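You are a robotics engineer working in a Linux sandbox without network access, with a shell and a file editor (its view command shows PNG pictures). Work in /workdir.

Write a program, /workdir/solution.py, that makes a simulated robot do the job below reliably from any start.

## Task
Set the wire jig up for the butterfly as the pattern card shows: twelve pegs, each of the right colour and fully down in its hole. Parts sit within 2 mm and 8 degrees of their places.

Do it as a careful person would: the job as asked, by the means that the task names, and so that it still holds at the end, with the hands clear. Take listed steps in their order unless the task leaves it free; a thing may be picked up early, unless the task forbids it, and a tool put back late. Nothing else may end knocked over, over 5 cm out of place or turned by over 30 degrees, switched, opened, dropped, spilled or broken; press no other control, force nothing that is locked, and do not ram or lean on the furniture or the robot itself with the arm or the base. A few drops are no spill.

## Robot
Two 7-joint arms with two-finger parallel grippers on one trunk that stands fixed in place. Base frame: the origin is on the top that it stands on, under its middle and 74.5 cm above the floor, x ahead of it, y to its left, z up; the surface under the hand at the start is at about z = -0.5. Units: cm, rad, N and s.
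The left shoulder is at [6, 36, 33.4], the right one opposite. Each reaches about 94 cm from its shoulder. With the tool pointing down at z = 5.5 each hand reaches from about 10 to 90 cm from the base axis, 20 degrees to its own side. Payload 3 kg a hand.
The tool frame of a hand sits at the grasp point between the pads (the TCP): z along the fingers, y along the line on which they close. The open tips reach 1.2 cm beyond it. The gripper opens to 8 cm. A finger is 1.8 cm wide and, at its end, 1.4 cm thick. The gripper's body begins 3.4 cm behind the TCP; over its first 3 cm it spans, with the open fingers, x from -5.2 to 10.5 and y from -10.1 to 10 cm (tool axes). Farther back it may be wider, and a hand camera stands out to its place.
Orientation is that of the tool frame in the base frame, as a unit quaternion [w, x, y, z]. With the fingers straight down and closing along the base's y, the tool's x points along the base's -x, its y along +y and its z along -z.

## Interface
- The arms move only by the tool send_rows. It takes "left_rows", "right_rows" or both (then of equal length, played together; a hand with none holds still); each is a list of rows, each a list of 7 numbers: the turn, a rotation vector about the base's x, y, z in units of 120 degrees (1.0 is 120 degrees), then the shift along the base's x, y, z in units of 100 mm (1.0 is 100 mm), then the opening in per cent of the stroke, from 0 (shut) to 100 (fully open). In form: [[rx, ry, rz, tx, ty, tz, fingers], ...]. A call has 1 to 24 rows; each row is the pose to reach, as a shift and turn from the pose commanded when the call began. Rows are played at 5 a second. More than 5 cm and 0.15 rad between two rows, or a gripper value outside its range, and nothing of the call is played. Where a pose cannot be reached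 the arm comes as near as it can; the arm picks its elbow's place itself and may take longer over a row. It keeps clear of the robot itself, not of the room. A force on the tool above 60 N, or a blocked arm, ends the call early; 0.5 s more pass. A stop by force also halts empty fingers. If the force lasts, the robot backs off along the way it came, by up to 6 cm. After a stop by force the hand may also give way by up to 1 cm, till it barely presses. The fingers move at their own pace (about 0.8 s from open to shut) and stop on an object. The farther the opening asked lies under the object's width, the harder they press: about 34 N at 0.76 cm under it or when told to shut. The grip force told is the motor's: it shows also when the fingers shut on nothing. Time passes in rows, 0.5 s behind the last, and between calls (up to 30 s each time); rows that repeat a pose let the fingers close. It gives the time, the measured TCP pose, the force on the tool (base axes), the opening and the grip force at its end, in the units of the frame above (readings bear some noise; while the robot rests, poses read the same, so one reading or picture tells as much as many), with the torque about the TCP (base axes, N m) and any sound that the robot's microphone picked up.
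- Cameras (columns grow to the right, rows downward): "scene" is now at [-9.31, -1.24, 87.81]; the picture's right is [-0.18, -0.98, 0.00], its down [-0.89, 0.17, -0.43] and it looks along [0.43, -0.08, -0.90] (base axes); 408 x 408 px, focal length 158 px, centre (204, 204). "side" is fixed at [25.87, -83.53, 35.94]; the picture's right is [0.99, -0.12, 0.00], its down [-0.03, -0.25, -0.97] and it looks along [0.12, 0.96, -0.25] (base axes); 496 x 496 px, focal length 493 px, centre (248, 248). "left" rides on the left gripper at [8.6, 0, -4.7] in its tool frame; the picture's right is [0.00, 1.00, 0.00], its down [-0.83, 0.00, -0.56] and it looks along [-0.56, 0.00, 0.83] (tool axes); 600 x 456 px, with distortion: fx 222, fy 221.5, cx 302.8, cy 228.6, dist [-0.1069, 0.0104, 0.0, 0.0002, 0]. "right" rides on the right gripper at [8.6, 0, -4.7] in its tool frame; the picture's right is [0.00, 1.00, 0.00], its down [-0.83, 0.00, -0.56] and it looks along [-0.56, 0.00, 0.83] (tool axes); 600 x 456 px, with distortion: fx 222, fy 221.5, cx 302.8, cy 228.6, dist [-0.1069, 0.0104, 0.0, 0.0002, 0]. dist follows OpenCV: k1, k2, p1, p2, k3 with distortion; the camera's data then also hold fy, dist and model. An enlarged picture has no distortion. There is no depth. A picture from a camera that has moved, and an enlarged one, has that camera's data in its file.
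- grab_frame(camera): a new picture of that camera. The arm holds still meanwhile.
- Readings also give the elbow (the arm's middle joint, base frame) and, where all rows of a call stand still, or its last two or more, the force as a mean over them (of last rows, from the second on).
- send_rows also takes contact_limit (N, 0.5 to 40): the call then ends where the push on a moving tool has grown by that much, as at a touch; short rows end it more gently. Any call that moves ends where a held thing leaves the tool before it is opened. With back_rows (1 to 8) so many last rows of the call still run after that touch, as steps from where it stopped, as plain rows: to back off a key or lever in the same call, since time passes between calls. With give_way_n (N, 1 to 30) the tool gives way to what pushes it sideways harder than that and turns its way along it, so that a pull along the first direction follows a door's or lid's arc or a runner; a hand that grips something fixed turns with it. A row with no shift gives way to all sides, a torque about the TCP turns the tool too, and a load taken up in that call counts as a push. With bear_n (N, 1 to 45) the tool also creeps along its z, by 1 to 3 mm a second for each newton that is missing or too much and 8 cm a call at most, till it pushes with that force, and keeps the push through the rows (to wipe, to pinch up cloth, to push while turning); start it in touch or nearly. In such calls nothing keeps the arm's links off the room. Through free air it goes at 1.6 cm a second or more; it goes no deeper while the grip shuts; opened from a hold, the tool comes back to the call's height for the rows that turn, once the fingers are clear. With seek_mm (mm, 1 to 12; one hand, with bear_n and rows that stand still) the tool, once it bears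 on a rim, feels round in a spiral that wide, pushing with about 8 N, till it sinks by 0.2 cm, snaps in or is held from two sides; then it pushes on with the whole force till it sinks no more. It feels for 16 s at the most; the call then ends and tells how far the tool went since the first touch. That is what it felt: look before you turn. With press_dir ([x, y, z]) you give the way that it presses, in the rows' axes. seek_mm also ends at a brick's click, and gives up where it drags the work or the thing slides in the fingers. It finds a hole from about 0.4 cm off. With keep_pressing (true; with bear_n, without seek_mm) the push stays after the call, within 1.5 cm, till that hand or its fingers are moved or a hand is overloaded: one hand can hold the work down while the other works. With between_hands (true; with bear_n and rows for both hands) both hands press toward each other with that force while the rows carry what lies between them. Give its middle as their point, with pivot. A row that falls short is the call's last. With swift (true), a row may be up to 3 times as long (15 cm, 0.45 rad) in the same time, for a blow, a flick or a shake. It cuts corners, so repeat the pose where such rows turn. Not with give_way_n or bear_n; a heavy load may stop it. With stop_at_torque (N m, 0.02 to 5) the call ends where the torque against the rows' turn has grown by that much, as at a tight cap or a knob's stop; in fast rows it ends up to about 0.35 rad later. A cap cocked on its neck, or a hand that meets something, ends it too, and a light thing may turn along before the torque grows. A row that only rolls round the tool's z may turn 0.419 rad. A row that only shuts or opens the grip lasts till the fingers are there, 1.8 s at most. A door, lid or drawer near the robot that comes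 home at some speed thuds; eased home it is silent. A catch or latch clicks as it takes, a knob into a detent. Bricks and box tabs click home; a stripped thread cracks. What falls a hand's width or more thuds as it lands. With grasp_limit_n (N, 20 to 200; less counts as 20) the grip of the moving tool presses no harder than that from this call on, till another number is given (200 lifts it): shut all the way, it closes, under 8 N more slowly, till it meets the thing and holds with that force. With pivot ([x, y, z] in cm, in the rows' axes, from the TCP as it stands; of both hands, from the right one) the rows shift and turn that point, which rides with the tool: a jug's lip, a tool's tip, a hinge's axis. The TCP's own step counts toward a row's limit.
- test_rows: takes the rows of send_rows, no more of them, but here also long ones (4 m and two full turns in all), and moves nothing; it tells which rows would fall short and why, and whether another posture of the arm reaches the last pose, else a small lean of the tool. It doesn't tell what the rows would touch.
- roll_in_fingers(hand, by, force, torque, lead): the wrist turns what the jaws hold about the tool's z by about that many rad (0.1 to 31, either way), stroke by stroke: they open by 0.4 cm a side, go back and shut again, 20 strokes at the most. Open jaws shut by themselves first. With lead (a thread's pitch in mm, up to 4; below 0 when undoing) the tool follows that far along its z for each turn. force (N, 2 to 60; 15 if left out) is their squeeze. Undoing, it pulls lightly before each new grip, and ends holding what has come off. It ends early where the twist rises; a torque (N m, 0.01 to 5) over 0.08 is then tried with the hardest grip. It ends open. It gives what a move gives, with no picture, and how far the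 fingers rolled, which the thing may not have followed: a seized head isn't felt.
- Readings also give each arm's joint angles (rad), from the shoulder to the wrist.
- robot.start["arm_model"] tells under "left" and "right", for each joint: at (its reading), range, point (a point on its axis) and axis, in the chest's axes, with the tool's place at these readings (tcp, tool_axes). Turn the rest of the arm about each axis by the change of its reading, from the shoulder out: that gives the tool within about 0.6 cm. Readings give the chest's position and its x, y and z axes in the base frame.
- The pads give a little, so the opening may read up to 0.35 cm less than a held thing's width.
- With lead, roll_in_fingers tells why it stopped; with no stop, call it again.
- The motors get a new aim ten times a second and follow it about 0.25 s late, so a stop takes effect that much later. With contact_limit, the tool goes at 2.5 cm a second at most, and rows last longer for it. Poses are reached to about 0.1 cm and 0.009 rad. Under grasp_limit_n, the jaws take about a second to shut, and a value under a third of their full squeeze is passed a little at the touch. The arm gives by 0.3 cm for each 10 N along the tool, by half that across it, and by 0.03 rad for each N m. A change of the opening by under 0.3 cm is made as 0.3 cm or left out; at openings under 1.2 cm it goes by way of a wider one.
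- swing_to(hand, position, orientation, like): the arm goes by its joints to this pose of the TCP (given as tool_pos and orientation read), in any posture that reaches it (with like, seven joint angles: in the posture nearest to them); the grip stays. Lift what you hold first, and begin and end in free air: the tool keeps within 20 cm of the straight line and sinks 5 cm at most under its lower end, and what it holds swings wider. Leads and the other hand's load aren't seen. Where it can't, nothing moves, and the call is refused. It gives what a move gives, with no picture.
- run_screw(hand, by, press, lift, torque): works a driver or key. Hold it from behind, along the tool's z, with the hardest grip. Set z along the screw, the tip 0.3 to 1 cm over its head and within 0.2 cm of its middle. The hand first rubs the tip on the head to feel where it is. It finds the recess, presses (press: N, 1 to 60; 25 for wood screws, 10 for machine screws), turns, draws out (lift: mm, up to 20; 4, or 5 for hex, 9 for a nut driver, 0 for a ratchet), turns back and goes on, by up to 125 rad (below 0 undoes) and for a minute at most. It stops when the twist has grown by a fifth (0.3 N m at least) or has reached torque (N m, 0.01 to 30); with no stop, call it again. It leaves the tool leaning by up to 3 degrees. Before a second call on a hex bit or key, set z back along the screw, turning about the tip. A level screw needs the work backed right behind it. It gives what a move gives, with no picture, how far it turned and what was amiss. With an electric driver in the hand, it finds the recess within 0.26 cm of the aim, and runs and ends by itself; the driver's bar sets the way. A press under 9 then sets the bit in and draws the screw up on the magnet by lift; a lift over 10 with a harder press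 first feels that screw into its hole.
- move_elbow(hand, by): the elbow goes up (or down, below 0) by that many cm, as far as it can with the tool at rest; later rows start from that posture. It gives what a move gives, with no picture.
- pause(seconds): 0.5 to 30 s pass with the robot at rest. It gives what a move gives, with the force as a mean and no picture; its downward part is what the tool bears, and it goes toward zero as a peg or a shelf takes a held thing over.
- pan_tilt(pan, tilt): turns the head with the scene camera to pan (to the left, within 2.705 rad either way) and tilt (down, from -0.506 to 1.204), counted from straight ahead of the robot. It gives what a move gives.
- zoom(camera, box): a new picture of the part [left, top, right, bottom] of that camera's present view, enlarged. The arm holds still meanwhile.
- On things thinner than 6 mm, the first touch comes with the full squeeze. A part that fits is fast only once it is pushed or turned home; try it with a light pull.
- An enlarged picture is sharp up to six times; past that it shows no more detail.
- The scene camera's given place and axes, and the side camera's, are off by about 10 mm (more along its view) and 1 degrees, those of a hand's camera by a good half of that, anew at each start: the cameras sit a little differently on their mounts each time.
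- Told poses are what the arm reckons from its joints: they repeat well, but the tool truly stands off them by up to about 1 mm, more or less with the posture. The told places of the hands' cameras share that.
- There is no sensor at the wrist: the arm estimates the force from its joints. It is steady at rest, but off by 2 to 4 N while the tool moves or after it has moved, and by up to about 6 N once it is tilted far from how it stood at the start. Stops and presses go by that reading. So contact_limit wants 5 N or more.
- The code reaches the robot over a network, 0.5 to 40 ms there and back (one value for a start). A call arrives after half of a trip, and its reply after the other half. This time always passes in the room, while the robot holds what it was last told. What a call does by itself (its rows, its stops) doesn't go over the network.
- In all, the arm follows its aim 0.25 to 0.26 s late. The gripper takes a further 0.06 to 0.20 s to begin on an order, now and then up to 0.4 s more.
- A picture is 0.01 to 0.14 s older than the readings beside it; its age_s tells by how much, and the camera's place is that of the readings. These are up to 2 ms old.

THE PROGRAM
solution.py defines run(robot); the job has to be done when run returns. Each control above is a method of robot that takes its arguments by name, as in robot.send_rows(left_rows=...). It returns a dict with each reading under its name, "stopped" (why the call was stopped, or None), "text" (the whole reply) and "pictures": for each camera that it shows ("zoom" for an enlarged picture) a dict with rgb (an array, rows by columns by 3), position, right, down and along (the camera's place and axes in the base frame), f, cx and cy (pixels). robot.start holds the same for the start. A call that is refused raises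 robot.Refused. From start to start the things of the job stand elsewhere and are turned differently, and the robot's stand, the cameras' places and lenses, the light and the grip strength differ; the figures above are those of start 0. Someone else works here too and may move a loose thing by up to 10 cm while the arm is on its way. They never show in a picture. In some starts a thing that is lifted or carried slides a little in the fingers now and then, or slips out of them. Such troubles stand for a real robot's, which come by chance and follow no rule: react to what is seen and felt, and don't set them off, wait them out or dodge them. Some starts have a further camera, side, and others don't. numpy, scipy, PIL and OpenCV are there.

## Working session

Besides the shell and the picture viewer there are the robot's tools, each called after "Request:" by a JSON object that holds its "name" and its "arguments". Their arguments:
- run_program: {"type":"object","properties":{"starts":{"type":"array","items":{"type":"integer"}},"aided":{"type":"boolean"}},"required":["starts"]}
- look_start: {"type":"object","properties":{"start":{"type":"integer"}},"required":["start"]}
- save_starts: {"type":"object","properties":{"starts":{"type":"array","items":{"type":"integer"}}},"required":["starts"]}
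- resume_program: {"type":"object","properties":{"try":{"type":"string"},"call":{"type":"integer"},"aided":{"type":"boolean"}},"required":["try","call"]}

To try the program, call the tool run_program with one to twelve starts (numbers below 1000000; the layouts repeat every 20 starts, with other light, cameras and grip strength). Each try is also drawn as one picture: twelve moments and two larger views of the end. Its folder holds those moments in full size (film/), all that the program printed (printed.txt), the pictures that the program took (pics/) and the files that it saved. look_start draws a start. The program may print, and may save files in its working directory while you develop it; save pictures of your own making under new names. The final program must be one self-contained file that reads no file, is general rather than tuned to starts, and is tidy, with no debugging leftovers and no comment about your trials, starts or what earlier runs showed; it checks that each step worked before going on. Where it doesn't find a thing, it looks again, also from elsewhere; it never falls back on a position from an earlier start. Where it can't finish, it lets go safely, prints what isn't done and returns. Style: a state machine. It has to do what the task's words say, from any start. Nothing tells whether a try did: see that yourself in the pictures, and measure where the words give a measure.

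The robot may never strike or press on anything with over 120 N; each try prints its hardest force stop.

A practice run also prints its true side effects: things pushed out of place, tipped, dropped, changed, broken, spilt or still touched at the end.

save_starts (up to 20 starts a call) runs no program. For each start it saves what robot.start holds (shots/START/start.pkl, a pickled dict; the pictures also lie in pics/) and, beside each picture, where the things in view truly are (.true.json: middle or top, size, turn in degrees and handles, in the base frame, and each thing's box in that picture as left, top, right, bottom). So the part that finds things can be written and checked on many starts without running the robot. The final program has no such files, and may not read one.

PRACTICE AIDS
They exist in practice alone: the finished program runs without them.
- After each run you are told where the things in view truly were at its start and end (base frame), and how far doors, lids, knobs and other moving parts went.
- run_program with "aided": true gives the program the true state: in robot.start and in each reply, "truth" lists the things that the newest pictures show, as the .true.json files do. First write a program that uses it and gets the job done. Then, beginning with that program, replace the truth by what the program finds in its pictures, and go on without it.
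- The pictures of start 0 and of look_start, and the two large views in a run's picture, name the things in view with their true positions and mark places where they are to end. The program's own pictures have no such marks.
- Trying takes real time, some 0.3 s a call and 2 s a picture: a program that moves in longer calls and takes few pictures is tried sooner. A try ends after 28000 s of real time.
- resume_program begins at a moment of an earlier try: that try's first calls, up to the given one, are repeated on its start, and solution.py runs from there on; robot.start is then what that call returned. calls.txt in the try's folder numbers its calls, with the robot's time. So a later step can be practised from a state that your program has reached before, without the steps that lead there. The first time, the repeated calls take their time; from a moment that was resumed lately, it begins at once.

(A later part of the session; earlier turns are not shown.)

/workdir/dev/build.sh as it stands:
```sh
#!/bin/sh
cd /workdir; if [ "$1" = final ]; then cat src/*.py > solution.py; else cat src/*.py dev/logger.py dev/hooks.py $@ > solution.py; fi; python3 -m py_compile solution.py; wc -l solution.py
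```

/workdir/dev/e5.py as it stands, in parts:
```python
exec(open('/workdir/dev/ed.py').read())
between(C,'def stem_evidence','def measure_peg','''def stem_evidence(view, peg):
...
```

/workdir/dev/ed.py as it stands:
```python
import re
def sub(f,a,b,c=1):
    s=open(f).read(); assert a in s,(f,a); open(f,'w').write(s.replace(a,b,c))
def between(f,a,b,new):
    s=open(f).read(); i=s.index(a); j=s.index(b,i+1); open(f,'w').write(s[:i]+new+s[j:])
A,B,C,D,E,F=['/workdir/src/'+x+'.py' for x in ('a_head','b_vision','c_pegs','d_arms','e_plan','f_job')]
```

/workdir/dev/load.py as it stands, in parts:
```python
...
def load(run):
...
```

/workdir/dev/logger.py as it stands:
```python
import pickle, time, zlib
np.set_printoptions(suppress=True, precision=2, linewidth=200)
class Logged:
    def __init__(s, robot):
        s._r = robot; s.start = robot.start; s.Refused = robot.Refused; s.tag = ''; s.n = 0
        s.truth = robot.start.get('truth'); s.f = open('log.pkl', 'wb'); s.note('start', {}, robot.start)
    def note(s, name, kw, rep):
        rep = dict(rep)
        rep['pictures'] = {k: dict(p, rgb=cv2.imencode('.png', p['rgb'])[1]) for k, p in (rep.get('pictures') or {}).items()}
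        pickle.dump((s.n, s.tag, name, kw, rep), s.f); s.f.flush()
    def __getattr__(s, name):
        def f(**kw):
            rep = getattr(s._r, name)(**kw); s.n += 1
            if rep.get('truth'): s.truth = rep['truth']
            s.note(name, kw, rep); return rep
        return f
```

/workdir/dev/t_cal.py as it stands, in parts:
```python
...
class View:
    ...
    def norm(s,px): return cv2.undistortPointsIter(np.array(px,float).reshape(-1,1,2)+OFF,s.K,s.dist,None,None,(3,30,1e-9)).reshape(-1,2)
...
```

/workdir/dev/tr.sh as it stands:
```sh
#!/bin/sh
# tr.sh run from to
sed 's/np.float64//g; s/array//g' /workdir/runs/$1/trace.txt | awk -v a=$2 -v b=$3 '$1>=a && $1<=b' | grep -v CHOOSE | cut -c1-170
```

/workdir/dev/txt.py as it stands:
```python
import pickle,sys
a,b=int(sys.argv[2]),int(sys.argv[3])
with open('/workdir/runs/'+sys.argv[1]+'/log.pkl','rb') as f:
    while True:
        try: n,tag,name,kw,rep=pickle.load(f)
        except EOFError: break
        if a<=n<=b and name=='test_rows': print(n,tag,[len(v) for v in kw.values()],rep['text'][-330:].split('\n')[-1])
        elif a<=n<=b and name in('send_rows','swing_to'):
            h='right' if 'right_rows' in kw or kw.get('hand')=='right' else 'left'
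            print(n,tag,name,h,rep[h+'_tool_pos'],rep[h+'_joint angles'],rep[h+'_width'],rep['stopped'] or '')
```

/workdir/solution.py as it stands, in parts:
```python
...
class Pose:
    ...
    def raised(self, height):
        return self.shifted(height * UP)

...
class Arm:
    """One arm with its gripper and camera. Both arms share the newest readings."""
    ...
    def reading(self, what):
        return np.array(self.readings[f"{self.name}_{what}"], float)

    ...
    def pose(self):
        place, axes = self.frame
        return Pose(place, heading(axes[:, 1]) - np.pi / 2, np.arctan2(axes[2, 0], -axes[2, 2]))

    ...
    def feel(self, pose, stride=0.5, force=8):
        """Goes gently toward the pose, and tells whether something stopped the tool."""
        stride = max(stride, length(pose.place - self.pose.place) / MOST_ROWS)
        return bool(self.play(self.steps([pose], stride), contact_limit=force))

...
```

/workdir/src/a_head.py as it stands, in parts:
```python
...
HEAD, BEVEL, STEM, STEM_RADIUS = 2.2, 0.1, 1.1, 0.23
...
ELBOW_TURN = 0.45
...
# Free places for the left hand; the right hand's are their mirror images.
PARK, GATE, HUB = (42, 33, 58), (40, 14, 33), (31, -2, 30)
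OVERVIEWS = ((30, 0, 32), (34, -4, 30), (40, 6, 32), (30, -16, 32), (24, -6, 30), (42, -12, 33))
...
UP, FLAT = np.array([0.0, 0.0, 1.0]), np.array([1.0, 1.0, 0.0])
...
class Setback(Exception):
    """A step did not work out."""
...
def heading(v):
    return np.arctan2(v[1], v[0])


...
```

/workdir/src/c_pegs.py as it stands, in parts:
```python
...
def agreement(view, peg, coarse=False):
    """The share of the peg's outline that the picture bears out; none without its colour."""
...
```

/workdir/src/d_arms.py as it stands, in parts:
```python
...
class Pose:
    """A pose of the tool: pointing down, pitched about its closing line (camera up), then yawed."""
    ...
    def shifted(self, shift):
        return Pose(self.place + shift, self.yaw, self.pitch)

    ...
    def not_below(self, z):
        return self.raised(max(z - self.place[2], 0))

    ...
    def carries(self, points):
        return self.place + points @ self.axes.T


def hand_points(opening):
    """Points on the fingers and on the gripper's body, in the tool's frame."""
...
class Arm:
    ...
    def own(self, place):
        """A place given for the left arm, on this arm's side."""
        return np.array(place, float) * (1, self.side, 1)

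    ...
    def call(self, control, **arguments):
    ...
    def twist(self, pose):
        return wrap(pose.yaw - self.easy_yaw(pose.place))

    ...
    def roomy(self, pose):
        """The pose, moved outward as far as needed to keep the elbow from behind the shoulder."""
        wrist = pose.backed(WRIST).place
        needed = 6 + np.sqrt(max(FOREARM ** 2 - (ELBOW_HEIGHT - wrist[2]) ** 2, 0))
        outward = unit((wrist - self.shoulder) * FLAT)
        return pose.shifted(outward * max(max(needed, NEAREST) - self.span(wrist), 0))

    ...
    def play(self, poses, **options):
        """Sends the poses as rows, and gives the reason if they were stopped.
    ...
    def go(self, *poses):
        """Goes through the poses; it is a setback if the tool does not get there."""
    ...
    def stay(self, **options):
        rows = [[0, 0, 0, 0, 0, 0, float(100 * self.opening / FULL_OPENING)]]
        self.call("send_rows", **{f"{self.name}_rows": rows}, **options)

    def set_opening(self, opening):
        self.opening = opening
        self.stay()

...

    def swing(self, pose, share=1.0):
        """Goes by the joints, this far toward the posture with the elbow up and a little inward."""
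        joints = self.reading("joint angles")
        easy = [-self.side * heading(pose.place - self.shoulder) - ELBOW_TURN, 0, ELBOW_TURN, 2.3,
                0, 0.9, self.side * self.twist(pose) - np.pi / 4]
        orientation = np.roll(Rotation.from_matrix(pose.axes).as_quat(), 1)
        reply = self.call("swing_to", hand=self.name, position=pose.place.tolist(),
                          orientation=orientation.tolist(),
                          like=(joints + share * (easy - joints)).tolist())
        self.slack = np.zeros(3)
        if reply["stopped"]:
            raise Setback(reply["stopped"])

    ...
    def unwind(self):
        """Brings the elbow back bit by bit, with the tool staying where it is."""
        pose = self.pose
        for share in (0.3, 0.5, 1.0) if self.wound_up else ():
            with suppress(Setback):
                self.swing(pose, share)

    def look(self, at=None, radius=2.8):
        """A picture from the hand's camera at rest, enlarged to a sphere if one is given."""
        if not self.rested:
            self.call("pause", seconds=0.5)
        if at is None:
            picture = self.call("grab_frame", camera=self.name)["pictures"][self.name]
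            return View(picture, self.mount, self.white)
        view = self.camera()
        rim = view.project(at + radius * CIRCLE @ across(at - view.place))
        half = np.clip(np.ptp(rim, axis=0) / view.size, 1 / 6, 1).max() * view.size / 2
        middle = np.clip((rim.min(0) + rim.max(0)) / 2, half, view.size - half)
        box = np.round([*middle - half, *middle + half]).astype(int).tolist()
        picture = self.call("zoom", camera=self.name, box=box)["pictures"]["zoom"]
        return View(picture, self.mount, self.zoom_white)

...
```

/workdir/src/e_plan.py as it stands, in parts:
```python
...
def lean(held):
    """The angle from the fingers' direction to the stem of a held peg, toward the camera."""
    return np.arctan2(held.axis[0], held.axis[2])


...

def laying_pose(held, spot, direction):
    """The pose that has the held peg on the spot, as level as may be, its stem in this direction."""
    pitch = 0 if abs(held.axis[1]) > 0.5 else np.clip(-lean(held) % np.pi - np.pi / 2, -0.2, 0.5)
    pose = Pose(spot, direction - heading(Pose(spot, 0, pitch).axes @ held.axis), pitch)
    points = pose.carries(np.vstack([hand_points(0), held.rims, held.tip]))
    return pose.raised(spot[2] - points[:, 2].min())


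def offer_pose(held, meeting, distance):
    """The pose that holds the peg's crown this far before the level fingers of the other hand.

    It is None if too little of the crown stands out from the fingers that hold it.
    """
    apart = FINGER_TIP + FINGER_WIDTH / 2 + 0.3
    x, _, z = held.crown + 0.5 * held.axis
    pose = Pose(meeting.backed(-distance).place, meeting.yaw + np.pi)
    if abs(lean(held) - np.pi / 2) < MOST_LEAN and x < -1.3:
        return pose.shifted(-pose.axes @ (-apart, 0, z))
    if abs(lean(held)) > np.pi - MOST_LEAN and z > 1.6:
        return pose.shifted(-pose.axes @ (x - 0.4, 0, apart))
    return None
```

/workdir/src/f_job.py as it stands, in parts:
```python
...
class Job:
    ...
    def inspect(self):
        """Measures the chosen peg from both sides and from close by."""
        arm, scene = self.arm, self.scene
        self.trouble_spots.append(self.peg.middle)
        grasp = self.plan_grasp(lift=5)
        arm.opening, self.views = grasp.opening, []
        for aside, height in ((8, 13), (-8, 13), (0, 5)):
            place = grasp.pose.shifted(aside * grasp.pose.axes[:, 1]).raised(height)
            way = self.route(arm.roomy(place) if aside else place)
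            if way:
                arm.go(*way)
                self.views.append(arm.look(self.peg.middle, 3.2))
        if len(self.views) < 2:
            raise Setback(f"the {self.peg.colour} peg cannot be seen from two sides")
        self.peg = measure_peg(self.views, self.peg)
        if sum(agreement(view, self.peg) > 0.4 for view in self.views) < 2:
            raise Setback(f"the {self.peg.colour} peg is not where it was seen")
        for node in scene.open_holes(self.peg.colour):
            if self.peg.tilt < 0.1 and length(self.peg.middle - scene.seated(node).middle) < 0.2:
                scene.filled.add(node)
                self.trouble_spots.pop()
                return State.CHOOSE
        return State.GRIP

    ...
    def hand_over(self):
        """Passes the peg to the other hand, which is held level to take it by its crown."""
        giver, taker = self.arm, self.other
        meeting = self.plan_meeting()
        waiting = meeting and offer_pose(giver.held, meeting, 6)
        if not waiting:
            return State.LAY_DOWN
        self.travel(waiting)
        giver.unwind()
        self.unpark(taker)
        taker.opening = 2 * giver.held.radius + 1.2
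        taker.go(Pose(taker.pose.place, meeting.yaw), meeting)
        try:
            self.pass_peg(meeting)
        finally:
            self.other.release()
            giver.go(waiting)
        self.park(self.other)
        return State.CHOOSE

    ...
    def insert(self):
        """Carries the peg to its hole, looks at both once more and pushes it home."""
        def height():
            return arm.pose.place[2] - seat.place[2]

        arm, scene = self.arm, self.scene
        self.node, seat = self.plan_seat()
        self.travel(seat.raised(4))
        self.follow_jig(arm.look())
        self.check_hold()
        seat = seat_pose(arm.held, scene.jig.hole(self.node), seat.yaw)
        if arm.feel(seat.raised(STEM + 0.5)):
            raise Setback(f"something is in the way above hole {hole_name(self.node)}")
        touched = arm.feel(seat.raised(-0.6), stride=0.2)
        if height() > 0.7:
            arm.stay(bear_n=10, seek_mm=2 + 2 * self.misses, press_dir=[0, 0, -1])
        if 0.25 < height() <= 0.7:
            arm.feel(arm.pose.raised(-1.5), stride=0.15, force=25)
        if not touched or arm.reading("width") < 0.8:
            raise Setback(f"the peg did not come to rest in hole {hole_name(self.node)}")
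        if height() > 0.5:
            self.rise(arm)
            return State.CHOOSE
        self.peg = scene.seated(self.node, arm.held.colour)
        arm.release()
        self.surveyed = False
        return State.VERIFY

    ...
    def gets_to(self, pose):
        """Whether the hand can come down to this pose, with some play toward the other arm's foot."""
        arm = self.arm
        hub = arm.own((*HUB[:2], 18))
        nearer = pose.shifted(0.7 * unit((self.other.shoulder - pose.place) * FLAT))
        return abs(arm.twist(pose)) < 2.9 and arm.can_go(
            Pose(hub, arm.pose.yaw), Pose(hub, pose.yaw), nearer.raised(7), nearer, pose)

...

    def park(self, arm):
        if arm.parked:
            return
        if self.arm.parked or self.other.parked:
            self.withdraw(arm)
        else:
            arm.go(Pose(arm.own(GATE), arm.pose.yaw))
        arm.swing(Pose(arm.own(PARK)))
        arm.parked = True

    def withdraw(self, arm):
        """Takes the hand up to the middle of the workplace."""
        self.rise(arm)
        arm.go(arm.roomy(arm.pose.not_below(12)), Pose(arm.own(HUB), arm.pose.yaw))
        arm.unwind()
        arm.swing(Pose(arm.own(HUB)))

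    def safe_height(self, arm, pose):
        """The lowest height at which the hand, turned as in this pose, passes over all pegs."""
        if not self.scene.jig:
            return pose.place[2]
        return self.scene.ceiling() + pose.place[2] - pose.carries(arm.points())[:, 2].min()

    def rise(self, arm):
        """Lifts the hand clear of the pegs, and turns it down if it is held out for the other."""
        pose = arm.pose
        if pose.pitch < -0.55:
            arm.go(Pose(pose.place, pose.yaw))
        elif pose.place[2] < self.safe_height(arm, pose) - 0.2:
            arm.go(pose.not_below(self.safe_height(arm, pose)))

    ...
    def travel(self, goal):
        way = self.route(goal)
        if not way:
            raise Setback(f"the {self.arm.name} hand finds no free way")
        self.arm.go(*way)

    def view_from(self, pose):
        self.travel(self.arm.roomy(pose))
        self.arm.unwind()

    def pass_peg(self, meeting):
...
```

View /workdir/v/a.png

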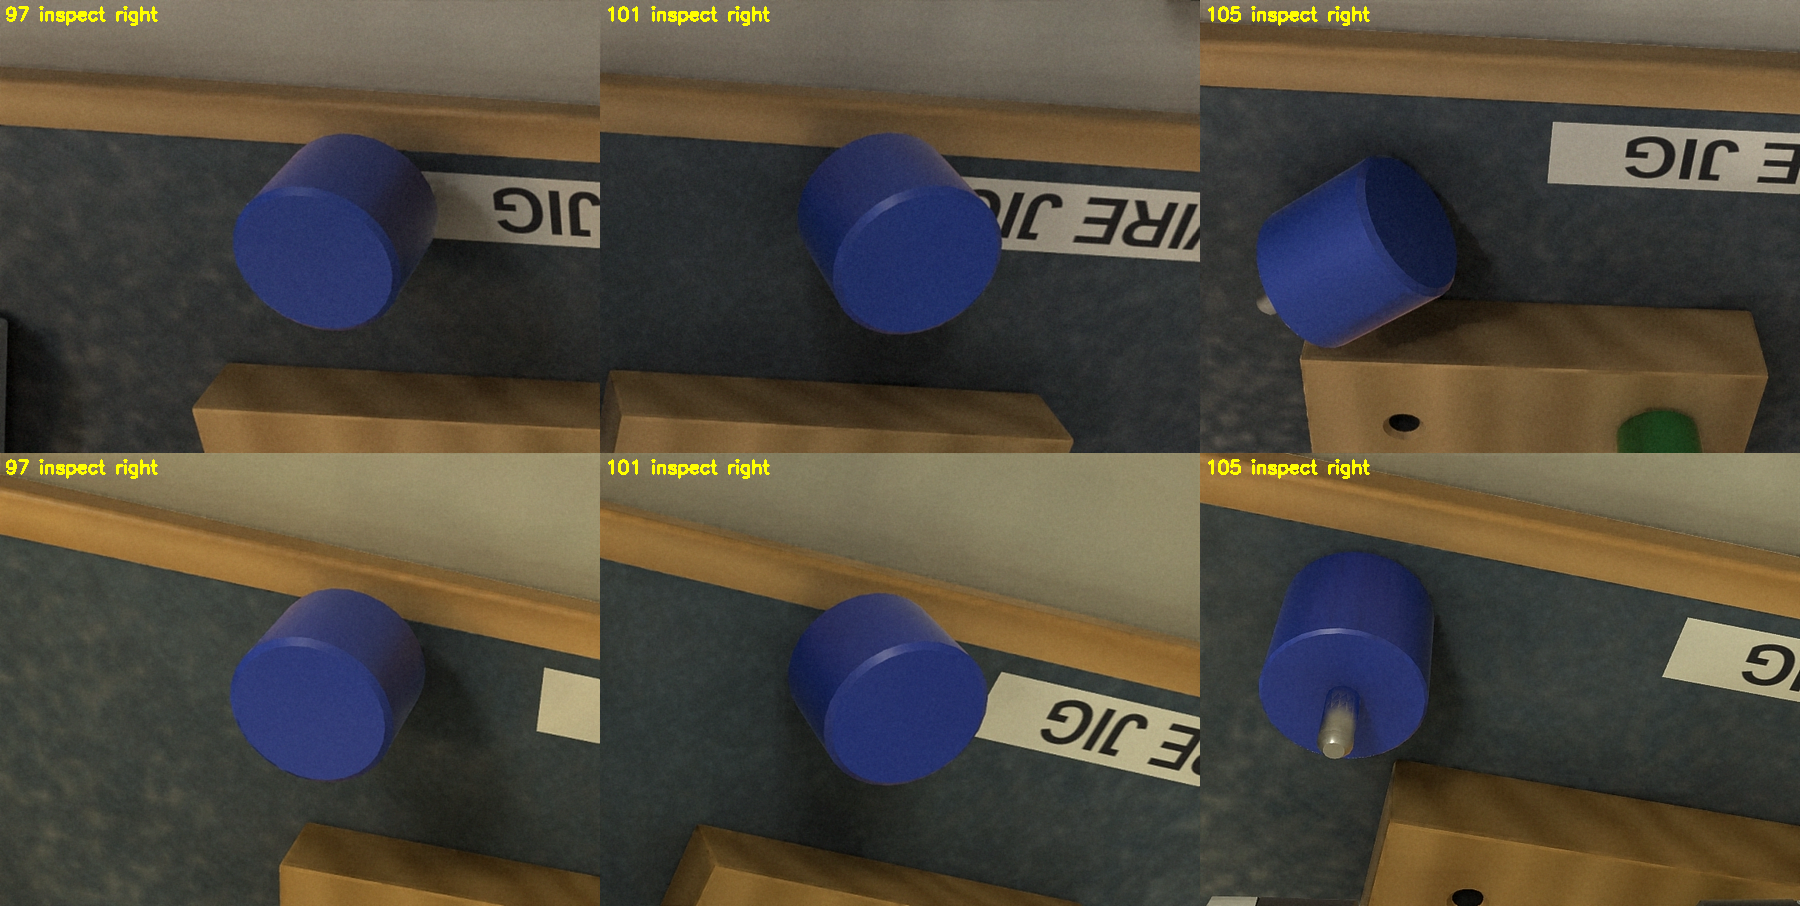

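```bash
cd /workdir && python3 - <<'E'
import pickle
for run,n in (('013_start40',122),('013_start40',371),('013_start55',122),('013_start50',366)):
    with open(f'runs/{run}/log.pkl','rb') as f:
        while True:
            e=pickle.load(f)
            if e[0]==n: print(run,e[3],e[4]['text'][:400].replace('\n',' | '),'...',e[4]['text'][-300:].replace('\n',' | ')); break
E
cat > dev/x1.py <<'E'
np.set_printoptions(suppress=True, precision=2, linewidth=200)
def run(robot):
    rd=dict(robot.start); arm=min((Arm(robot,n,rd) for n in('left','right')),key=lambda a:a.pose.place[2]); arm.opening=0
    p0=arm.pose
    def show(t): print(t,arm.pose.place-p0.place,arm.reading('ft_force'),arm.reading('wrist_torque'),rd['time'])
    show('start')
    print(arm.feel(p0.raised(-1.5),stride=0.15,force=20)); show('push')
E
cat src/*.py dev/x1.py > solution.py
```

```text
013_start40 {'right_rows': [[0, 0, 0, 0, 0, 0, 0.0]], 'bear_n': 10, 'seek_mm': 4, 'press_dir': [0, 0, -1]} time: 106.4 | left_tool_pos: [42.04, 33.02, 58.03] | left_orientation: [0.0, 0.001, 1.0, -0.001] | left_ft_force: [0.1, -0.7, -1.3] | left_mean force: [0.08, -0.76, -1.4] | left_wrist_torque: [0.17, -0.01, 0.11] | left_width: 8.01 | left_grip_force: 0.1 | left_joint angles: [0.129, -0.545, -0.031, 1.962, -0.016, 1.724, 0.099] | left_elbow: [-3.21, 37.38, 64.7] | right_tool_pos: [32.22, 1.91, 3.85] | right_orientation:  ... ] | right_elbow: [21.91, -23.5, 59.1] | right joints allow a turn about the tool's z of: [1.92, -5.411] | the right tool went since the first touch: [-0.45, -0.78, 0.0] | chest position: [0.01, 0.01, 33.4] | chest axes: [[1.0, 0.0, 0.0001], [0.0, 1.0, 0.0], [-0.0001, 0.0, 1.0]] | head pan, tilt: [-0.176, 1.119]
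013_start40 {'left_rows': [[0, 0, 0, 0, 0, 0, 0.0]], 'bear_n': 10, 'seek_mm': 4, 'press_dir': [0, 0, -1]} time: 295.3 | left_tool_pos: [32.07, -5.63, 3.85] | left_orientation: [0.003, 0.003, 1.0, -0.004] | left_ft_force: [1.7, -1.4, 1.6] | left_mean force: [2.43, -1.08, 5.64] | left_wrist_torque: [0.24, 0.31, 0.12] | left_width: 1.08 | left_grip_force: 42.6 | left_joint angles: [0.689, 0.454, 0.264, 2.393, -0.372, 0.318, 1.274] | left_elbow: [20.81, 21.01, 58.29] | right_tool_pos: [42.06, -32.94, 57.98] | right_orientation ... ent since the first touch: [-0.24, 0.7, 0.0] | chest position: [0.01, 0.01, 33.4] | chest axes: [[1.0, 0.0, 0.0], [0.0, 1.0, 0.0], [0.0, 0.0, 1.0]] | head pan, tilt: [-0.176, 1.119] | stopped in row 1 (left hand): it sank and bears again, or is held from two sides; the commanded pose is now the measured one
013_start55 {'right_rows': [[0, 0, 0, 0, 0, 0, 0.0]], 'bear_n': 10, 'seek_mm': 4, 'press_dir': [0, 0, -1]} time: 111.8 | left_tool_pos: [42.08, 32.93, 57.95] | left_orientation: [0.0, 0.0, 1.0, 0.0] | left_ft_force: [0.5, -0.4, 0.2] | left_mean force: [0.45, -0.43, 0.17] | left_wrist_torque: [0.08, 0.1, 0.05] | left_width: 8.01 | left_grip_force: 0.0 | left_joint angles: [0.124, -0.545, -0.026, 1.963, -0.014, 1.723, 0.101] | left_elbow: [-3.21, 37.38, 64.69] | right_tool_pos: [32.17, 7.06, 3.45] | right_orientation: [0.002, ... ht_elbow: [23.89, -22.1, 56.89] | right joints allow a turn about the tool's z of: [1.745, -5.411] | the right tool went since the first touch: [0.06, -0.04, -0.01] | chest position: [-0.02, 0.01, 33.41] | chest axes: [[1.0, 0.0, 0.0001], [0.0, 1.0, 0.0], [-0.0001, 0.0, 1.0]] | head pan, tilt: [-0.188, 1.201]
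013_start50 {'left_rows': [[0, 0, 0, 0, 0, 0, 0.0]], 'bear_n': 10, 'seek_mm': 4, 'press_dir': [0, 0, -1]} time: 291.1 | left_tool_pos: [23.65, -7.79, 3.69] | left_orientation: [-0.001, -0.003, 1.0, -0.001] | left_ft_force: [-0.7, 1.8, 2.7] | left_mean force: [0.28, 2.44, 6.76] | left_wrist_torque: [-0.08, -0.12, 0.0] | left_width: 1.09 | left_grip_force: 59.7 | left_joint angles: [0.88, 0.426, 0.248, 2.449, -0.346, 0.293, 1.443] | left_elbow: [17.4, 18.99, 58.89] | right_tool_pos: [42.01, -33.02, 58.03] | right_orientation ...  since the first touch: [-0.02, 0.06, -0.89] | chest position: [0.01, 0.0, 33.41] | chest axes: [[1.0, 0.0, 0.0], [0.0, 1.0, 0.0], [0.0, 0.0, 1.0]] | head pan, tilt: [-0.075, 1.133] | stopped in row 1 (left hand): it sank and bears again, or is held from two sides; the commanded pose is now the measured one
```

Request:
{"name": "resume_program", "arguments": {"try": "013_start40", "call": 121}}

```text
start 40: the program ran to its end; ended at 98 s after 1 calls; force stops 0; side effects: jig blue0 is still touched; picture: runs/014_start40/film.png
truly, at the start (base frame, cm): wire jig middle [27.4, -2.2, 1.2], turned -103.0 degrees; blue jig peg middle [22.2, 16.0, 1.9], turned -97.0 degrees; blue jig peg middle [24.6, -18.1, 2.4], turned -103.0 degrees; red jig peg middle [32.1, 13.2, 2.4], turned -103.0 degrees; red jig peg middle [23.5, -22.8, 2.4], turned -103.0 degrees; green jig peg middle [36.7, 12.1, 2.4], turned -103.0 degrees; green jig peg middle [28.2, -23.9, 2.4], turned -103.0 degrees; green jig peg middle [28.5, 19.0, 2.4], turned -103.0 degrees; green jig peg middle [20.0, -17.0, 2.4], turned -103.0 degrees; yellow jig peg middle [37.8, 16.8, 2.4], turned -103.0 degrees; yellow jig peg middle [18.9, -21.7, 2.4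], turned -103.0 degrees; yellow jig peg middle [33.2, 17.9, 2.4], turned -103.0 degrees; yellow jig peg middle [29.3, -19.2, 2.4], turned -103.0 degrees; pattern card middle [56.4, -2.3, 12.7], turned -99.0 degrees; peg block middle [32.6, 15.6, 1.1], turned -103.0 degrees; wire jig board middle [27.4, -2.2, -0.1], turned -103.0 degrees
truly, at the end (base frame, cm): wire jig middle [27.4, -2.2, 1.2], turned -103.0 degrees; blue jig peg middle [32.6, 2.7, 2.6], turned -97.0 degrees; blue jig peg middle [24.6, -18.1, 2.4], turned -103.0 degrees; red jig peg middle [32.1, 13.2, 2.4], turned -103.0 degrees; red jig peg middle [23.5, -22.8, 2.4], turned -103.0 degrees; green jig peg middle [36.7, 12.1, 2.4], turned -103.0 degrees; green jig peg middle [28.2, -23.9, 2.4], turned -103.0 degrees; green jig peg middle [28.5, 19.0, 2.4], turned -103.0 degrees; green jig peg middle [20.0, -17.0, 2.4], turned -103.0 degrees; yellow jig peg middle [37.8, 16.8, 2.4], turned -103.0 degrees; yellow jig peg middle [18.9, -21.7, 2.4], turned -103.0 degrees; yellow jig peg middle [33.2, 17.9, 2.4], turned -103.0 degrees; yellow jig peg middle [29.3, -19.2, 2.4], turned -103.0 degrees; wire jig board middle [27.4, -2.2, -0.1], turned -103.0 degrees; peg block middle [32.6, 15.6, 1.1], turned -103.0 degrees; pattern card middle [56.4, -2.3, 12.7], turned -99.0 degrees
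start [0. 0. 0.] [ 0.9 -0.6 -0.8] [ 0.15  0.17 -0.07] 94.4
True
push [ 0.    0.01 -0.85] [ 0.1 -0.2 -0.6] [0.04 0.23 0.08] 97.5
```

```bash
cd /workdir && dev/tr.sh 013_start57 300 350;  dev/tr.sh 013_start57 480 801 | grep -v "   jig"; python3 dev/txt.py 013_start49 280 304 | grep -v "every row" | cut -c1-150; grep -n -i "refus" runs/013_start49/calls.txt | head; sed -n 288,296p runs/013_start49/calls.txt
```

```text
300    feel True [0.07 0.04 0.55] [1.2 0.7 0.1]
301 VERIFY right t 222.6
304    jig [28.37 -1.88  1.72] -4.98
305    set True yellow [0.04 0.03 0.  ] [0.97] -0.24
305 INSPECT right t 224.5
306    grasp [22.6  13.91  2.41] 0 0.0 2.5 3.5 0.22
318    peg blue [22.58 13.89  1.54] err [-0.02 -0.01 -0.06] tilt 180/180 [0. 0. 1.] [0.92 1.   1.  ]
318 GRIP right t 231.9
319    grasp [22.58 13.89  2.39] 0 0.0 2.5 3.5 0.22
322    feel False [-0.01  0.01  0.04] [ 0.6 -0.2 -1.6]
326 HAND_OVER right t 237.8
333    hold  [ 0.01 -0.    1.43] [28.29 -8.79 19.5 ] err [-0.01  0.01  0.  ] tilt 180/180
334    feel False [ 0.02 -0.09 -0.05] [ 0.4  0.  -1.8]
336    hold  [ 0.01 -0.    1.43] [30.01 -5.27 19.5 ] err [0.01 0.03 0.  ] tilt 180/180
337    feel False [ 0.03 -0.01 -0.06] [ 0.2 -1.2 -2.3]
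342 HAND_OVER left t 261.1
342 LAY_DOWN left t 261.1
483 INSERT left t 354.6
484    seat C2 [24.06 -5.51  3.45] 0
489    hold  [-0.   -0.    0.65] [24.02 -5.5   6.3 ] err [0.02 0.   0.1 ] tilt 0/0
490    feel False [0.07 0.01 0.01] [0.1 2.1 1.8]
491    feel True [ 0.08 -0.06  0.64] [-0.4 -0.9  1.8]
492 VERIFY left t 363.3
496    set True red [ 0.07 -0.01  0.  ] [1.] -0.29
496 INSPECT left t 365.2
497    grasp [ 25.49 -16.8    3.28] 0 0.0 2.5 3.5 0.0
509    peg blue [ 25.58 -16.77   2.04] err [ 0.08  0.03 -0.06] tilt 0/0 [ 0.  0. -1.] [0.93 1.   1.  ]
509 GRIP left t 372.9
510    grasp [ 25.58 -16.77   3.24] 0 0.0 2.5 3.5 0.0
513    feel False [-0.13 -0.04  0.02] [-1.3  0.2 -0.3]
517 INSERT left t 378.9
518    seat H6 [34.6   1.57  3.54] 0
523    hold  [-0.13  0.    0.69] [34.67  1.54  6.28] err [ 0.07  0.04 -0.02] tilt 0/0
524    feel False [ 0.   -0.04  0.  ] [-0.2  0.2  0. ]
525    feel True [ 0.06 -0.08  0.58] [-1.8  1.3  1.3]
526 VERIFY left t 388.1
530    set True blue [0.03 0.02 0.  ] [1.] -0.29
530 INSPECT left t 390.1
531    grasp [ 29.11 -22.59   3.28] 0 0.0 1.6 2.6 0.0
543    peg green [ 29.13 -22.55   2.12] err [0.03 0.05 0.02] tilt 0/0 [ 0.  0. -1.] [0.92 0.92 0.98]
543 GRIP left t 398.4
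544    grasp [ 29.13 -22.55   3.32] 0 0.0 1.6 2.6 0.0
547    feel False [-0.02  0.04 -0.03] [ 0.3  0.2 -0.8]
551 INSERT left t 404.3
552    seat A4 [20.38 -1.16  3.52] 0
557    hold  [-0.02 -0.    0.67] [20.4  -1.22  6.27] err [ 0.   -0.02 -0.03] tilt 0/1
558    feel False [-0.01 -0.08  0.  ] [-0.4  0.8  0.8]
559    feel True [ 0.02 -0.02  0.59] [-0.8 -0.3 -0.8]
560 VERIFY left t 414.9
564    set True green [0.03 0.02 0.  ] [1.] -0.31
564 INSPECT left t 416.9
565    grasp [ 30.19 -17.96   3.23] 0 0.0 1.2 2.2 0.0
577    peg yellow [ 30.22 -17.87   2.06] err [ 0.02  0.03 -0.04] tilt 0/0 [ 0.  0. -1.] [0.88 0.92 1.  ]
577 GRIP left t 424.0
578    grasp [ 30.22 -17.87   3.26] 0 0.0 1.2 2.2 0.0
581    feel False [ 0.05 -0.    0.01] [-1.4 -0.4 -1.1]
585 INSERT left t 429.9
586    seat A1 [19.91 -7.19  3.52] 0
591    hold  [ 0.05 -0.    0.65] [19.88 -7.17  6.3 ] err [-0.02  0.03 -0.  ] tilt 0/0
592    feel False [ 0.04 -0.03 -0.02] [1.1 0.8 1.8]
593    feel True [ 0.05 -0.03  0.56] [-0.6  0.3 -0.3]
594 VERIFY left t 438.8
598    set True yellow [0.05 0.   0.  ] [0.97] -0.27
598 INSPECT left t 440.7
600    grasp [ 7.09 -5.68  0.69] -2 0 2.5 3.5 0.45
615    peg blue [ 6.56 -5.75  0.28] err [ 0.06  0.05 -0.12] tilt 90/90 [-1.    0.01  0.  ] [0.93 0.98]
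615 GRIP left t 446.3
618    grasp [ 7.11 -5.75  0.68] 180 0 2.5 3.5 0.45
624    feel False [0.05 0.   0.01] [-1.   1.1  0.4]
628 HAND_OVER left t 461.8
628 LAY_DOWN left t 461.8
646    feel True [ 0.11 -0.04  0.35] [-2.5 -0.1  0.1]
648 SURVEY left t 469.3
664    filled 11 loose 1
664       blue [ 7.46 -5.95  0.19] err [ 0.06  0.05 -0.11] tilt 90/90
664 INSPECT left t 482.3
666    grasp [ 8.01 -5.95  0.59] 0 0 2.5 3.5 0.45
681    peg blue [ 7.51 -5.98  0.29] err [ 0.11  0.02 -0.01] tilt 90/90 [-1.  0.  0.] [0.97 0.97]
681 GRIP left t 492.1
683    grasp [ 8.06 -5.98  0.69] 0 0 2.5 3.5 0.45
686    feel False [ 0.01  0.01 -0.02] [-1.2  0.1  0.5]
690 HAND_OVER left t 499.0
690 LAY_DOWN left t 499.0
707    feel True [0.02 0.03 0.34] [-0.9  2.4  1.8]
709 SURVEY left t 507.1
724    filled 11 loose 1
724       blue [10.36 -5.92  0.22] err [-0.04  0.08 -0.08] tilt 90/90
724 INSPECT left t 515.6
725    grasp [ 9.81 -5.93  0.62] 1 0.0 2.5 3.5 0.0
740    peg blue [10.43 -5.92  0.31] err [0.03 0.08 0.01] tilt 90/90 [-1.  0.  0.] [0.98 0.93]
740 GRIP left t 525.3
741    grasp [ 9.88 -5.92  0.71] 0 0.0 2.5 3.5 0.0
744    feel False [-0.01 -0.01 -0.05] [0.5 1.4 0.7]
748 HAND_OVER left t 532.2
755    hold  [-1.11  0.    0.36] [27.7  10.14 18.  ] err [ 0.   -0.06 -0.  ] tilt 90/90
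756    feel False [0.05 0.07 0.01] [-0.2  0.8 -1.3]
758    hold  [-1.11  0.    0.36] [29.46  6.51 18.02] err [ 0.06 -0.09  0.02] tilt 90/90
759    feel False [-0.02  0.01 -0.02] [-2.2 -0.1  0. ]
764 INSERT right t 556.6
765    seat B6 [22.84  2.65  4.06] 0
771    hold  [ 0.03 -0.    1.36] [22.83  2.61  6.11] err [0.03 0.01 0.01] tilt 0/0
772    feel False [-0.04 -0.03  0.02] [ 0.9  1.5 -1. ]
773    feel True [0.04 0.02 0.63] [0.8 0.7 0.5]
774 VERIFY right t 569.8
778    set True blue [0.04 0.02 0.  ] [1.] -0.27
778 SURVEY right t 571.7
796    filled 12 loose 0
796 FINISH right t 584.1
796 RECOVER right t 584.1
801 !! All pegs are set as the card shows.
280 grip send_rows right [28.18, 6.43, 1.89] [0.012, 0.836, 0.93, 2.311, -1.25, 0.674, -2.698] 3.47 
283 grip send_rows right [28.19, 6.43, 1.91] [0.012, 0.836, 0.93, 2.313, -1.25, 0.674, -2.698] 2.33 
284 grip send_rows right [28.21, 6.41, 6.62] [-0.093, 0.752, 1.072, 2.361, -1.141, 0.723, -2.756] 2.33 
286 hand_over send_rows right [27.65, -7.49, 16.22] [-1.323, 0.391, 2.126, 2.822, -0.592, 0.62, -0.45] 2.32 
287 hand_over send_rows right [27.54, -10.64, 18.39] [-1.576, 0.518, 2.32, 2.887, -0.581, 0.714, 0.141] 2.32 
288 hand_over swing_to right [27.54, -10.62, 18.38] [-1.508, 0.553, 2.243, 2.88, -0.649, 0.744, 0.188] 2.32 
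289 hand_over swing_to right [27.61, -10.63, 18.4] [-1.169, 0.97, 1.876, 2.822, -1.087, 1.096, 0.496] 2.32 
290 hand_over swing_to left [39.98, 14.01, 33.01] [0.539, -0.435, 0.033, 2.522, 0.014, 1.051, 0.562] 8.0 
291 hand_over send_rows left [35.86, 6.15, 26.06] [1.257, -0.36, -0.677, 2.663, 0.735, 0.777, -1.944] 3.7 
292 hand_over send_rows left [31.01, -3.03, 18.07] [1.391, 0.463, -0.829, 2.543, 1.852, 1.833, -2.801] 3.7 
295 hand_over send_rows right [29.2, -6.97, 18.35] [-1.004, 0.897, 1.796, 2.709, -1.068, 1.058, 0.515] 2.32 
298 hand_over send_rows right [29.95, -5.14, 18.37] [-0.927, 0.876, 1.752, 2.655, -1.059, 1.04, 0.511] 2.32 
299 hand_over send_rows left [30.94, -3.03, 18.02] [1.389, 0.463, -0.826, 2.543, 1.85, 1.834, -2.798] 2.34 
300 hand_over send_rows right [29.96, -5.17, 18.36] [-0.927, 0.876, 1.752, 2.656, -1.061, 1.04, 0.511] 3.22 
301 hand_over send_rows right [27.49, -10.57, 18.38] [-1.173, 0.958, 1.883, 2.826, -1.082, 1.084, 0.487] 3.22 
302 hand_over send_rows right [39.93, -14.02, 33.06] [-1.251, 1.052, 2.08, 2.442, -0.859, 1.466, 0.143] 3.22 
303 hand_over swing_to right [42.01, -33.05, 57.99] [0.119, -0.548, -0.023, 1.965, -0.016, 1.723, 0.093] 3.22 
288 222.5 s swing_to
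289 223.9 s swing_to
290 225.5 s swing_to
291 230.5 s send_rows
292 232.4 s send_rows
293 233.4 s pause
294 233.4 s zoom
295 235.6 s send_rows
296 236.6 s pause
```

```bash
cd /workdir && cat > dev/e6.py <<'E'
exec(open('/workdir/dev/ed.py').read())
between(D,'    def swing(self','    def look(self','''    def swing(self, pose):
        """Goes by the joints, to the posture with the elbow up and turned a little inward."""
        like = [-self.side * heading(pose.place - self.shoulder) - ELBOW_TURN, 0, ELBOW_TURN, 2.3,
                0, 0.9, self.side * self.twist(pose) - np.pi / 4]
        orientation = np.roll(Rotation.from_matrix(pose.axes).as_quat(), 1)
        reply = self.call("swing_to", hand=self.name, position=pose.place.tolist(),
                          orientation=orientation.tolist(), like=np.array(like).tolist())
        self.slack = np.zeros(3)
        if reply["stopped"]:
            raise Setback(reply["stopped"])

    @property
    def wound_up(self):
        """Whether the posture has drifted so far that the elbow could swing out to the side."""
        return not -0.55 < self.reading("joint angles")[2] - ELBOW_TURN < 0.5

''')
sub(A,'(40, 14, 33), (31, -2, 30)','(40, 14, 33), (30, -8, 18)')
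between(F,'    def park(self','    def safe_height','''    def park(self, arm):
        if arm.parked:
            return
        if self.arm.parked or self.other.parked:
            self.withdraw(arm)
            arm.swing(Pose(arm.own(GATE)))
        else:
            arm.go(Pose(arm.own(GATE), arm.pose.yaw))
        arm.swing(Pose(arm.own(PARK)))
        arm.parked = True

    def withdraw(self, arm):
        """Takes the hand up to the middle of the workplace, and the arm to its easy posture."""
        self.rise(arm)
        hub = Pose(arm.own(HUB))
        arm.go(arm.roomy(arm.pose.not_below(12)), Pose(hub.place, arm.pose.yaw), hub)
        arm.swing(hub)

''')
sub(F,'''        self.travel(self.arm.roomy(pose))
        self.arm.unwind()
''','''        if self.arm.wound_up:
            self.withdraw(self.arm)
        self.travel(self.arm.roomy(pose))
''')
sub(F,'''        self.travel(waiting)
        giver.unwind()
''','''        self.withdraw(giver)
        giver.swing(waiting)
''')
sub(F,'hub = arm.own((*HUB[:2], 18))','hub = arm.own(HUB)')
between(F,'        if height() > 0.7:','        if not touched','''        for force in (18, 30):
            if height() > STEM - 0.1:
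                arm.stay(bear_n=10, seek_mm=2 + self.misses, press_dir=[0, 0, -1])
            if 0.2 < height() <= STEM - 0.1:
                arm.feel(seat.raised(-1.2), stride=0.15, force=force)
''')
sub(F,'''        if sum(agreement(view, self.peg) > 0.4 for view in self.views) < 2:''','''        *earlier, newest = [agreement(view, self.peg) > 0.4 for view in self.views]
        if not (newest and any(earlier)):''')
between(E,'def laying_pose','def offer_pose','''def laying_pose(held, spot, direction):
    """The pose that lays the held peg's shoulder on the spot, its stem in this direction."""
    pitch = 0 if abs(held.axis[1]) > 0.5 else np.clip(-lean(held) % np.pi - np.pi / 2, -0.2, 0.5)
    pose = Pose(spot, direction - heading(Pose(spot, 0, pitch).axes @ held.axis), pitch)
    points = pose.carries(np.vstack([hand_points(0), held.rims, held.tip]))
    return pose.raised(spot[2] - points[:, 2].min()).shifted(-pose.axes @ held.shoulder * FLAT)


''')
E
python3 dev/e6.py; grep -n "unwind" src/*; cat dev/kin.py; python3 dev/txt.py 013_start58 1 96 | grep -v "every row" | cut -c1-150
```

```text
exec(open('/workdir/dev/load.py').read())
S0=pickle.load(open('/workdir/shots/0/start.pkl','rb'))
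def fk(q,h='left'):
    m=S0['arm_model'][h]; R=np.eye(3); t=np.array([0,0,33.4]); pts=[]
    for a,p,d in zip(m['axis'],m['point'],np.array(q)-m['at']):
        p=np.array(p); pts.append(R@p+t); r=turn(np.array(a)*d); t=t+R@(p-r@p); R=R@r
    return R@m['tcp']+t, R@np.array(m['tool_axes']).T, np.array(pts)
def ik(pose,q,h='left',w=1.0):
    def f(x):
        p,R,pts=fk(x,h); s,e,wr=pts[0],pts[3],pts[5]
        n=unit(np.cross(wr-s,UP))
        return np.r_[p-pose.place,30*Rotation.from_matrix(R@pose.axes.T).as_rotvec(),w*x[2]]
    return least_squares(f,q).x
if __name__=='__main__':
  for P in [(31,-6,18),(30,-9,18),(28,-10,18)]:
    for a in (-30,0,15,30,45):
        yaw=-np.pi/2-np.radians(a); q=np.array([1,0,0,2.3,0,.9,-.5]); print(P,a)
        for pitch in np.linspace(0,-np.pi/2,13):
            q=ik(Pose(P,yaw,pitch),q)
            if round(np.degrees(pitch))%30==0: pts=fk(q)[2]; print('    ',round(np.degrees(pitch)),q,pts[3],pts[5],pts[6])
1 clear send_rows right [61.28, -19.3, 38.01] [0.213, 0.058, 0.082, 1.873, -0.005, 1.21, 0.297] 8.0 
2 clear swing_to right [41.96, -33.06, 58.02] [0.129, -0.548, -0.031, 1.965, -0.014, 1.723, 0.098] 8.0 
3 clear send_rows left [52.03, 30.87, 38.05] [0.072, -0.288, 0.037, 2.258, 0.012, 1.171, 0.101] 8.0 
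4 clear swing_to left [41.98, 33.02, 58.03] [0.061, -0.548, 0.014, 1.965, 0.009, 1.721, 0.075] 8.0 
5 find_jig swing_to left [39.99, 14.02, 32.99] [0.543, -0.433, 0.03, 2.52, 0.012, 1.054, 0.564] 8.0 
7 find_jig send_rows left [29.94, -0.0, 31.96] [0.679, -0.346, 0.29, 2.457, 0.113, 1.019, 0.894] 8.0 
13 read_card send_rows left [40.0, -0.07, 34.05] [0.553, -0.251, 0.3, 2.367, -0.148, 0.853, 0.934] 8.0 
17 calibrate send_rows left [27.99, 1.23, 27.67] [0.686, -0.36, 0.319, 2.588, 0.138, 0.899, 0.899] 8.0 
21 calibrate send_rows left [27.35, 2.37, 16.64] [0.525, -0.15, 0.503, 2.724, 0.143, 0.555, 1.806] 8.0 
25 calibrate send_rows left [30.37, -2.69, 12.62] [0.506, 0.14, 0.482, 2.545, -0.138, 0.475, 1.11] 8.0 
29 calibrate send_rows left [27.35, 2.4, 16.62] [0.518, -0.154, 0.511, 2.73, 0.145, 0.545, -0.005] 8.0 
33 calibrate send_rows left [29.39, 0.38, 16.6] [0.496, 0.206, 0.501, 2.258, -0.098, 1.21, 0.075] 8.0 
36 calibrate send_rows left [31.03, -1.93, 30.05] [0.541, -0.267, 0.435, 2.423, 0.134, 0.963, -0.115] 8.0 
37 calibrate swing_to left [31.07, -2.0, 30.02] [0.745, -0.244, 0.236, 2.419, 0.066, 0.963, 0.939] 8.0 
38 calibrate swing_to left [42.0, 33.02, 57.99] [0.126, -0.548, -0.028, 1.965, -0.014, 1.721, 0.099] 8.0 
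39 calibrate swing_to right [39.96, -14.02, 32.99] [0.541, -0.435, 0.031, 2.524, 0.016, 1.052, 0.559] 8.0 
41 find_jig send_rows right [29.98, 0.03, 32.02] [0.677, -0.347, 0.291, 2.457, 0.113, 1.019, 0.894] 8.0 
47 read_card send_rows right [40.03, -0.0, 33.95] [0.55, -0.248, 0.3, 2.361, -0.143, 0.862, 0.93] 8.0 
51 calibrate send_rows right [28.04, 3.77, 26.83] [0.677, -0.211, 0.384, 2.466, 0.099, 0.869, 0.991] 8.0 
55 calibrate send_rows right [28.05, 3.89, 15.82] [0.6, 0.042, 0.461, 2.545, -0.031, 0.562, 1.991] 8.0 
59 calibrate send_rows right [31.07, 8.77, 11.83] [0.557, 0.302, 0.48, 2.347, -0.274, 0.541, 1.253] 8.0 
63 calibrate send_rows right [28.08, 3.74, 15.76] [0.365, 0.045, 0.693, 2.55, -0.061, 0.557, 0.208] 8.0 
67 calibrate send_rows right [30.05, 5.76, 15.79] [0.44, 0.407, 0.632, 2.053, -0.199, 1.271, 0.202] 8.0 
71 find_jig send_rows right [30.01, -0.02, 32.04] [0.309, -0.417, 0.634, 2.454, 0.284, 1.045, 0.754] 8.0 
75 read_card send_rows right [40.07, -0.03, 34.09] [0.154, -0.311, 0.675, 2.365, 0.021, 0.853, 0.812] 8.0 
79 survey send_rows right [23.95, 16.45, 21.42] [0.358, 0.319, 0.859, 2.105, -0.012, 0.918, 1.211] 8.0 
84 survey send_rows right [24.92, -6.53, 21.47] [0.232, -0.428, 0.71, 2.714, 0.559, 1.004, 0.513] 8.0 
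89 survey send_rows right [33.99, 4.41, 21.46] [0.11, 0.105, 0.803, 2.281, 0.152, 0.944, 0.819] 8.0 
95 inspect send_rows right [23.18, 29.3, 16.5] [0.813, 0.668, 0.593, 1.674, -0.438, 0.946, 1.569] 3.48 
```

```bash
cd /workdir && cat > dev/drop.py <<'E'

def prepare(job, robot, say):
    rng = np.random.default_rng(int(abs(robot.start['left_tool_pos'][0]) * 100) + int(robot.start['pictures']['left']['rgb'].sum()))
    when = {int(rng.integers(1, 6)), int(rng.integers(7, 11)), int(rng.integers(12, 15))}
    go = Arm.go
    def go_(self, *poses):
        if self.held and job.picks in when and robot.tag == 'insert':
            when.discard(job.picks)
            steps = self.steps(poses, 2.0); k = int(rng.integers(0, len(steps))) + 1
            self.play(steps[:min(k, 22)])
            self.set_opening(self.reading('width') + 0.5); self.stay(); self.set_opening(0)
            print('DROPPED', self.held.colour, self.pose.place)
            raise Setback('the held thing left the tool')
        go(self, *poses)
    Arm.go = go_
E
cat > dev/check.py <<'E'
import pickle,sys,numpy as np
PAT=dict(blue='B6 H6',red='C2 G2',green='A4 I4 E5 E3',yellow='D7 F7 A1 I1')
for run in sys.argv[1:]:
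    with open(run+'/log.pkl','rb') as f:
        while True:
            try: n,tag,name,kw,rep=pickle.load(f)
            except EOFError: break
            T=rep.get('truth') or []
            if tag=='survey' and any(t['name']=='wire jig' for t in T) and name=='grab_frame': last=T
    j=next(t for t in last if t['name']=='wire jig'); best=[]
    for flip in (0,180):
        a=np.radians(j['yaw']+flip); R=np.array([[np.cos(a),-np.sin(a)],[np.sin(a),np.cos(a)]]); bad=[]
        for c,hs in PAT.items():
            for h in hs.split():
                p=np.r_[j['centre'][:2]+R@(2*(ord(h[0])-69),2*(int(h[1])-4)),j['centre'][2]+1.45]
                if not any(t['name'].startswith(c) and np.linalg.norm((p-t['centre'])[:2])<0.3 and abs(p[2]-t['centre'][2])<0.11 and t['tilt']<4 for t in last): bad.append(h)
        best.append(bad)
    print(run,best[0] or 'ok')
E
dev/build.sh dev/drop.py; python3 dev/check.py runs/013*
```

```text
1548 solution.py
runs/013_start40 ok
runs/013_start42 ok
runs/013_start44 ok
runs/013_start46 ok
runs/013_start47 ok
runs/013_start49 ok
runs/013_start50 ok
runs/013_start51 ok
runs/013_start53 ok
runs/013_start55 ok
runs/013_start57 ok
runs/013_start58 ok
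```

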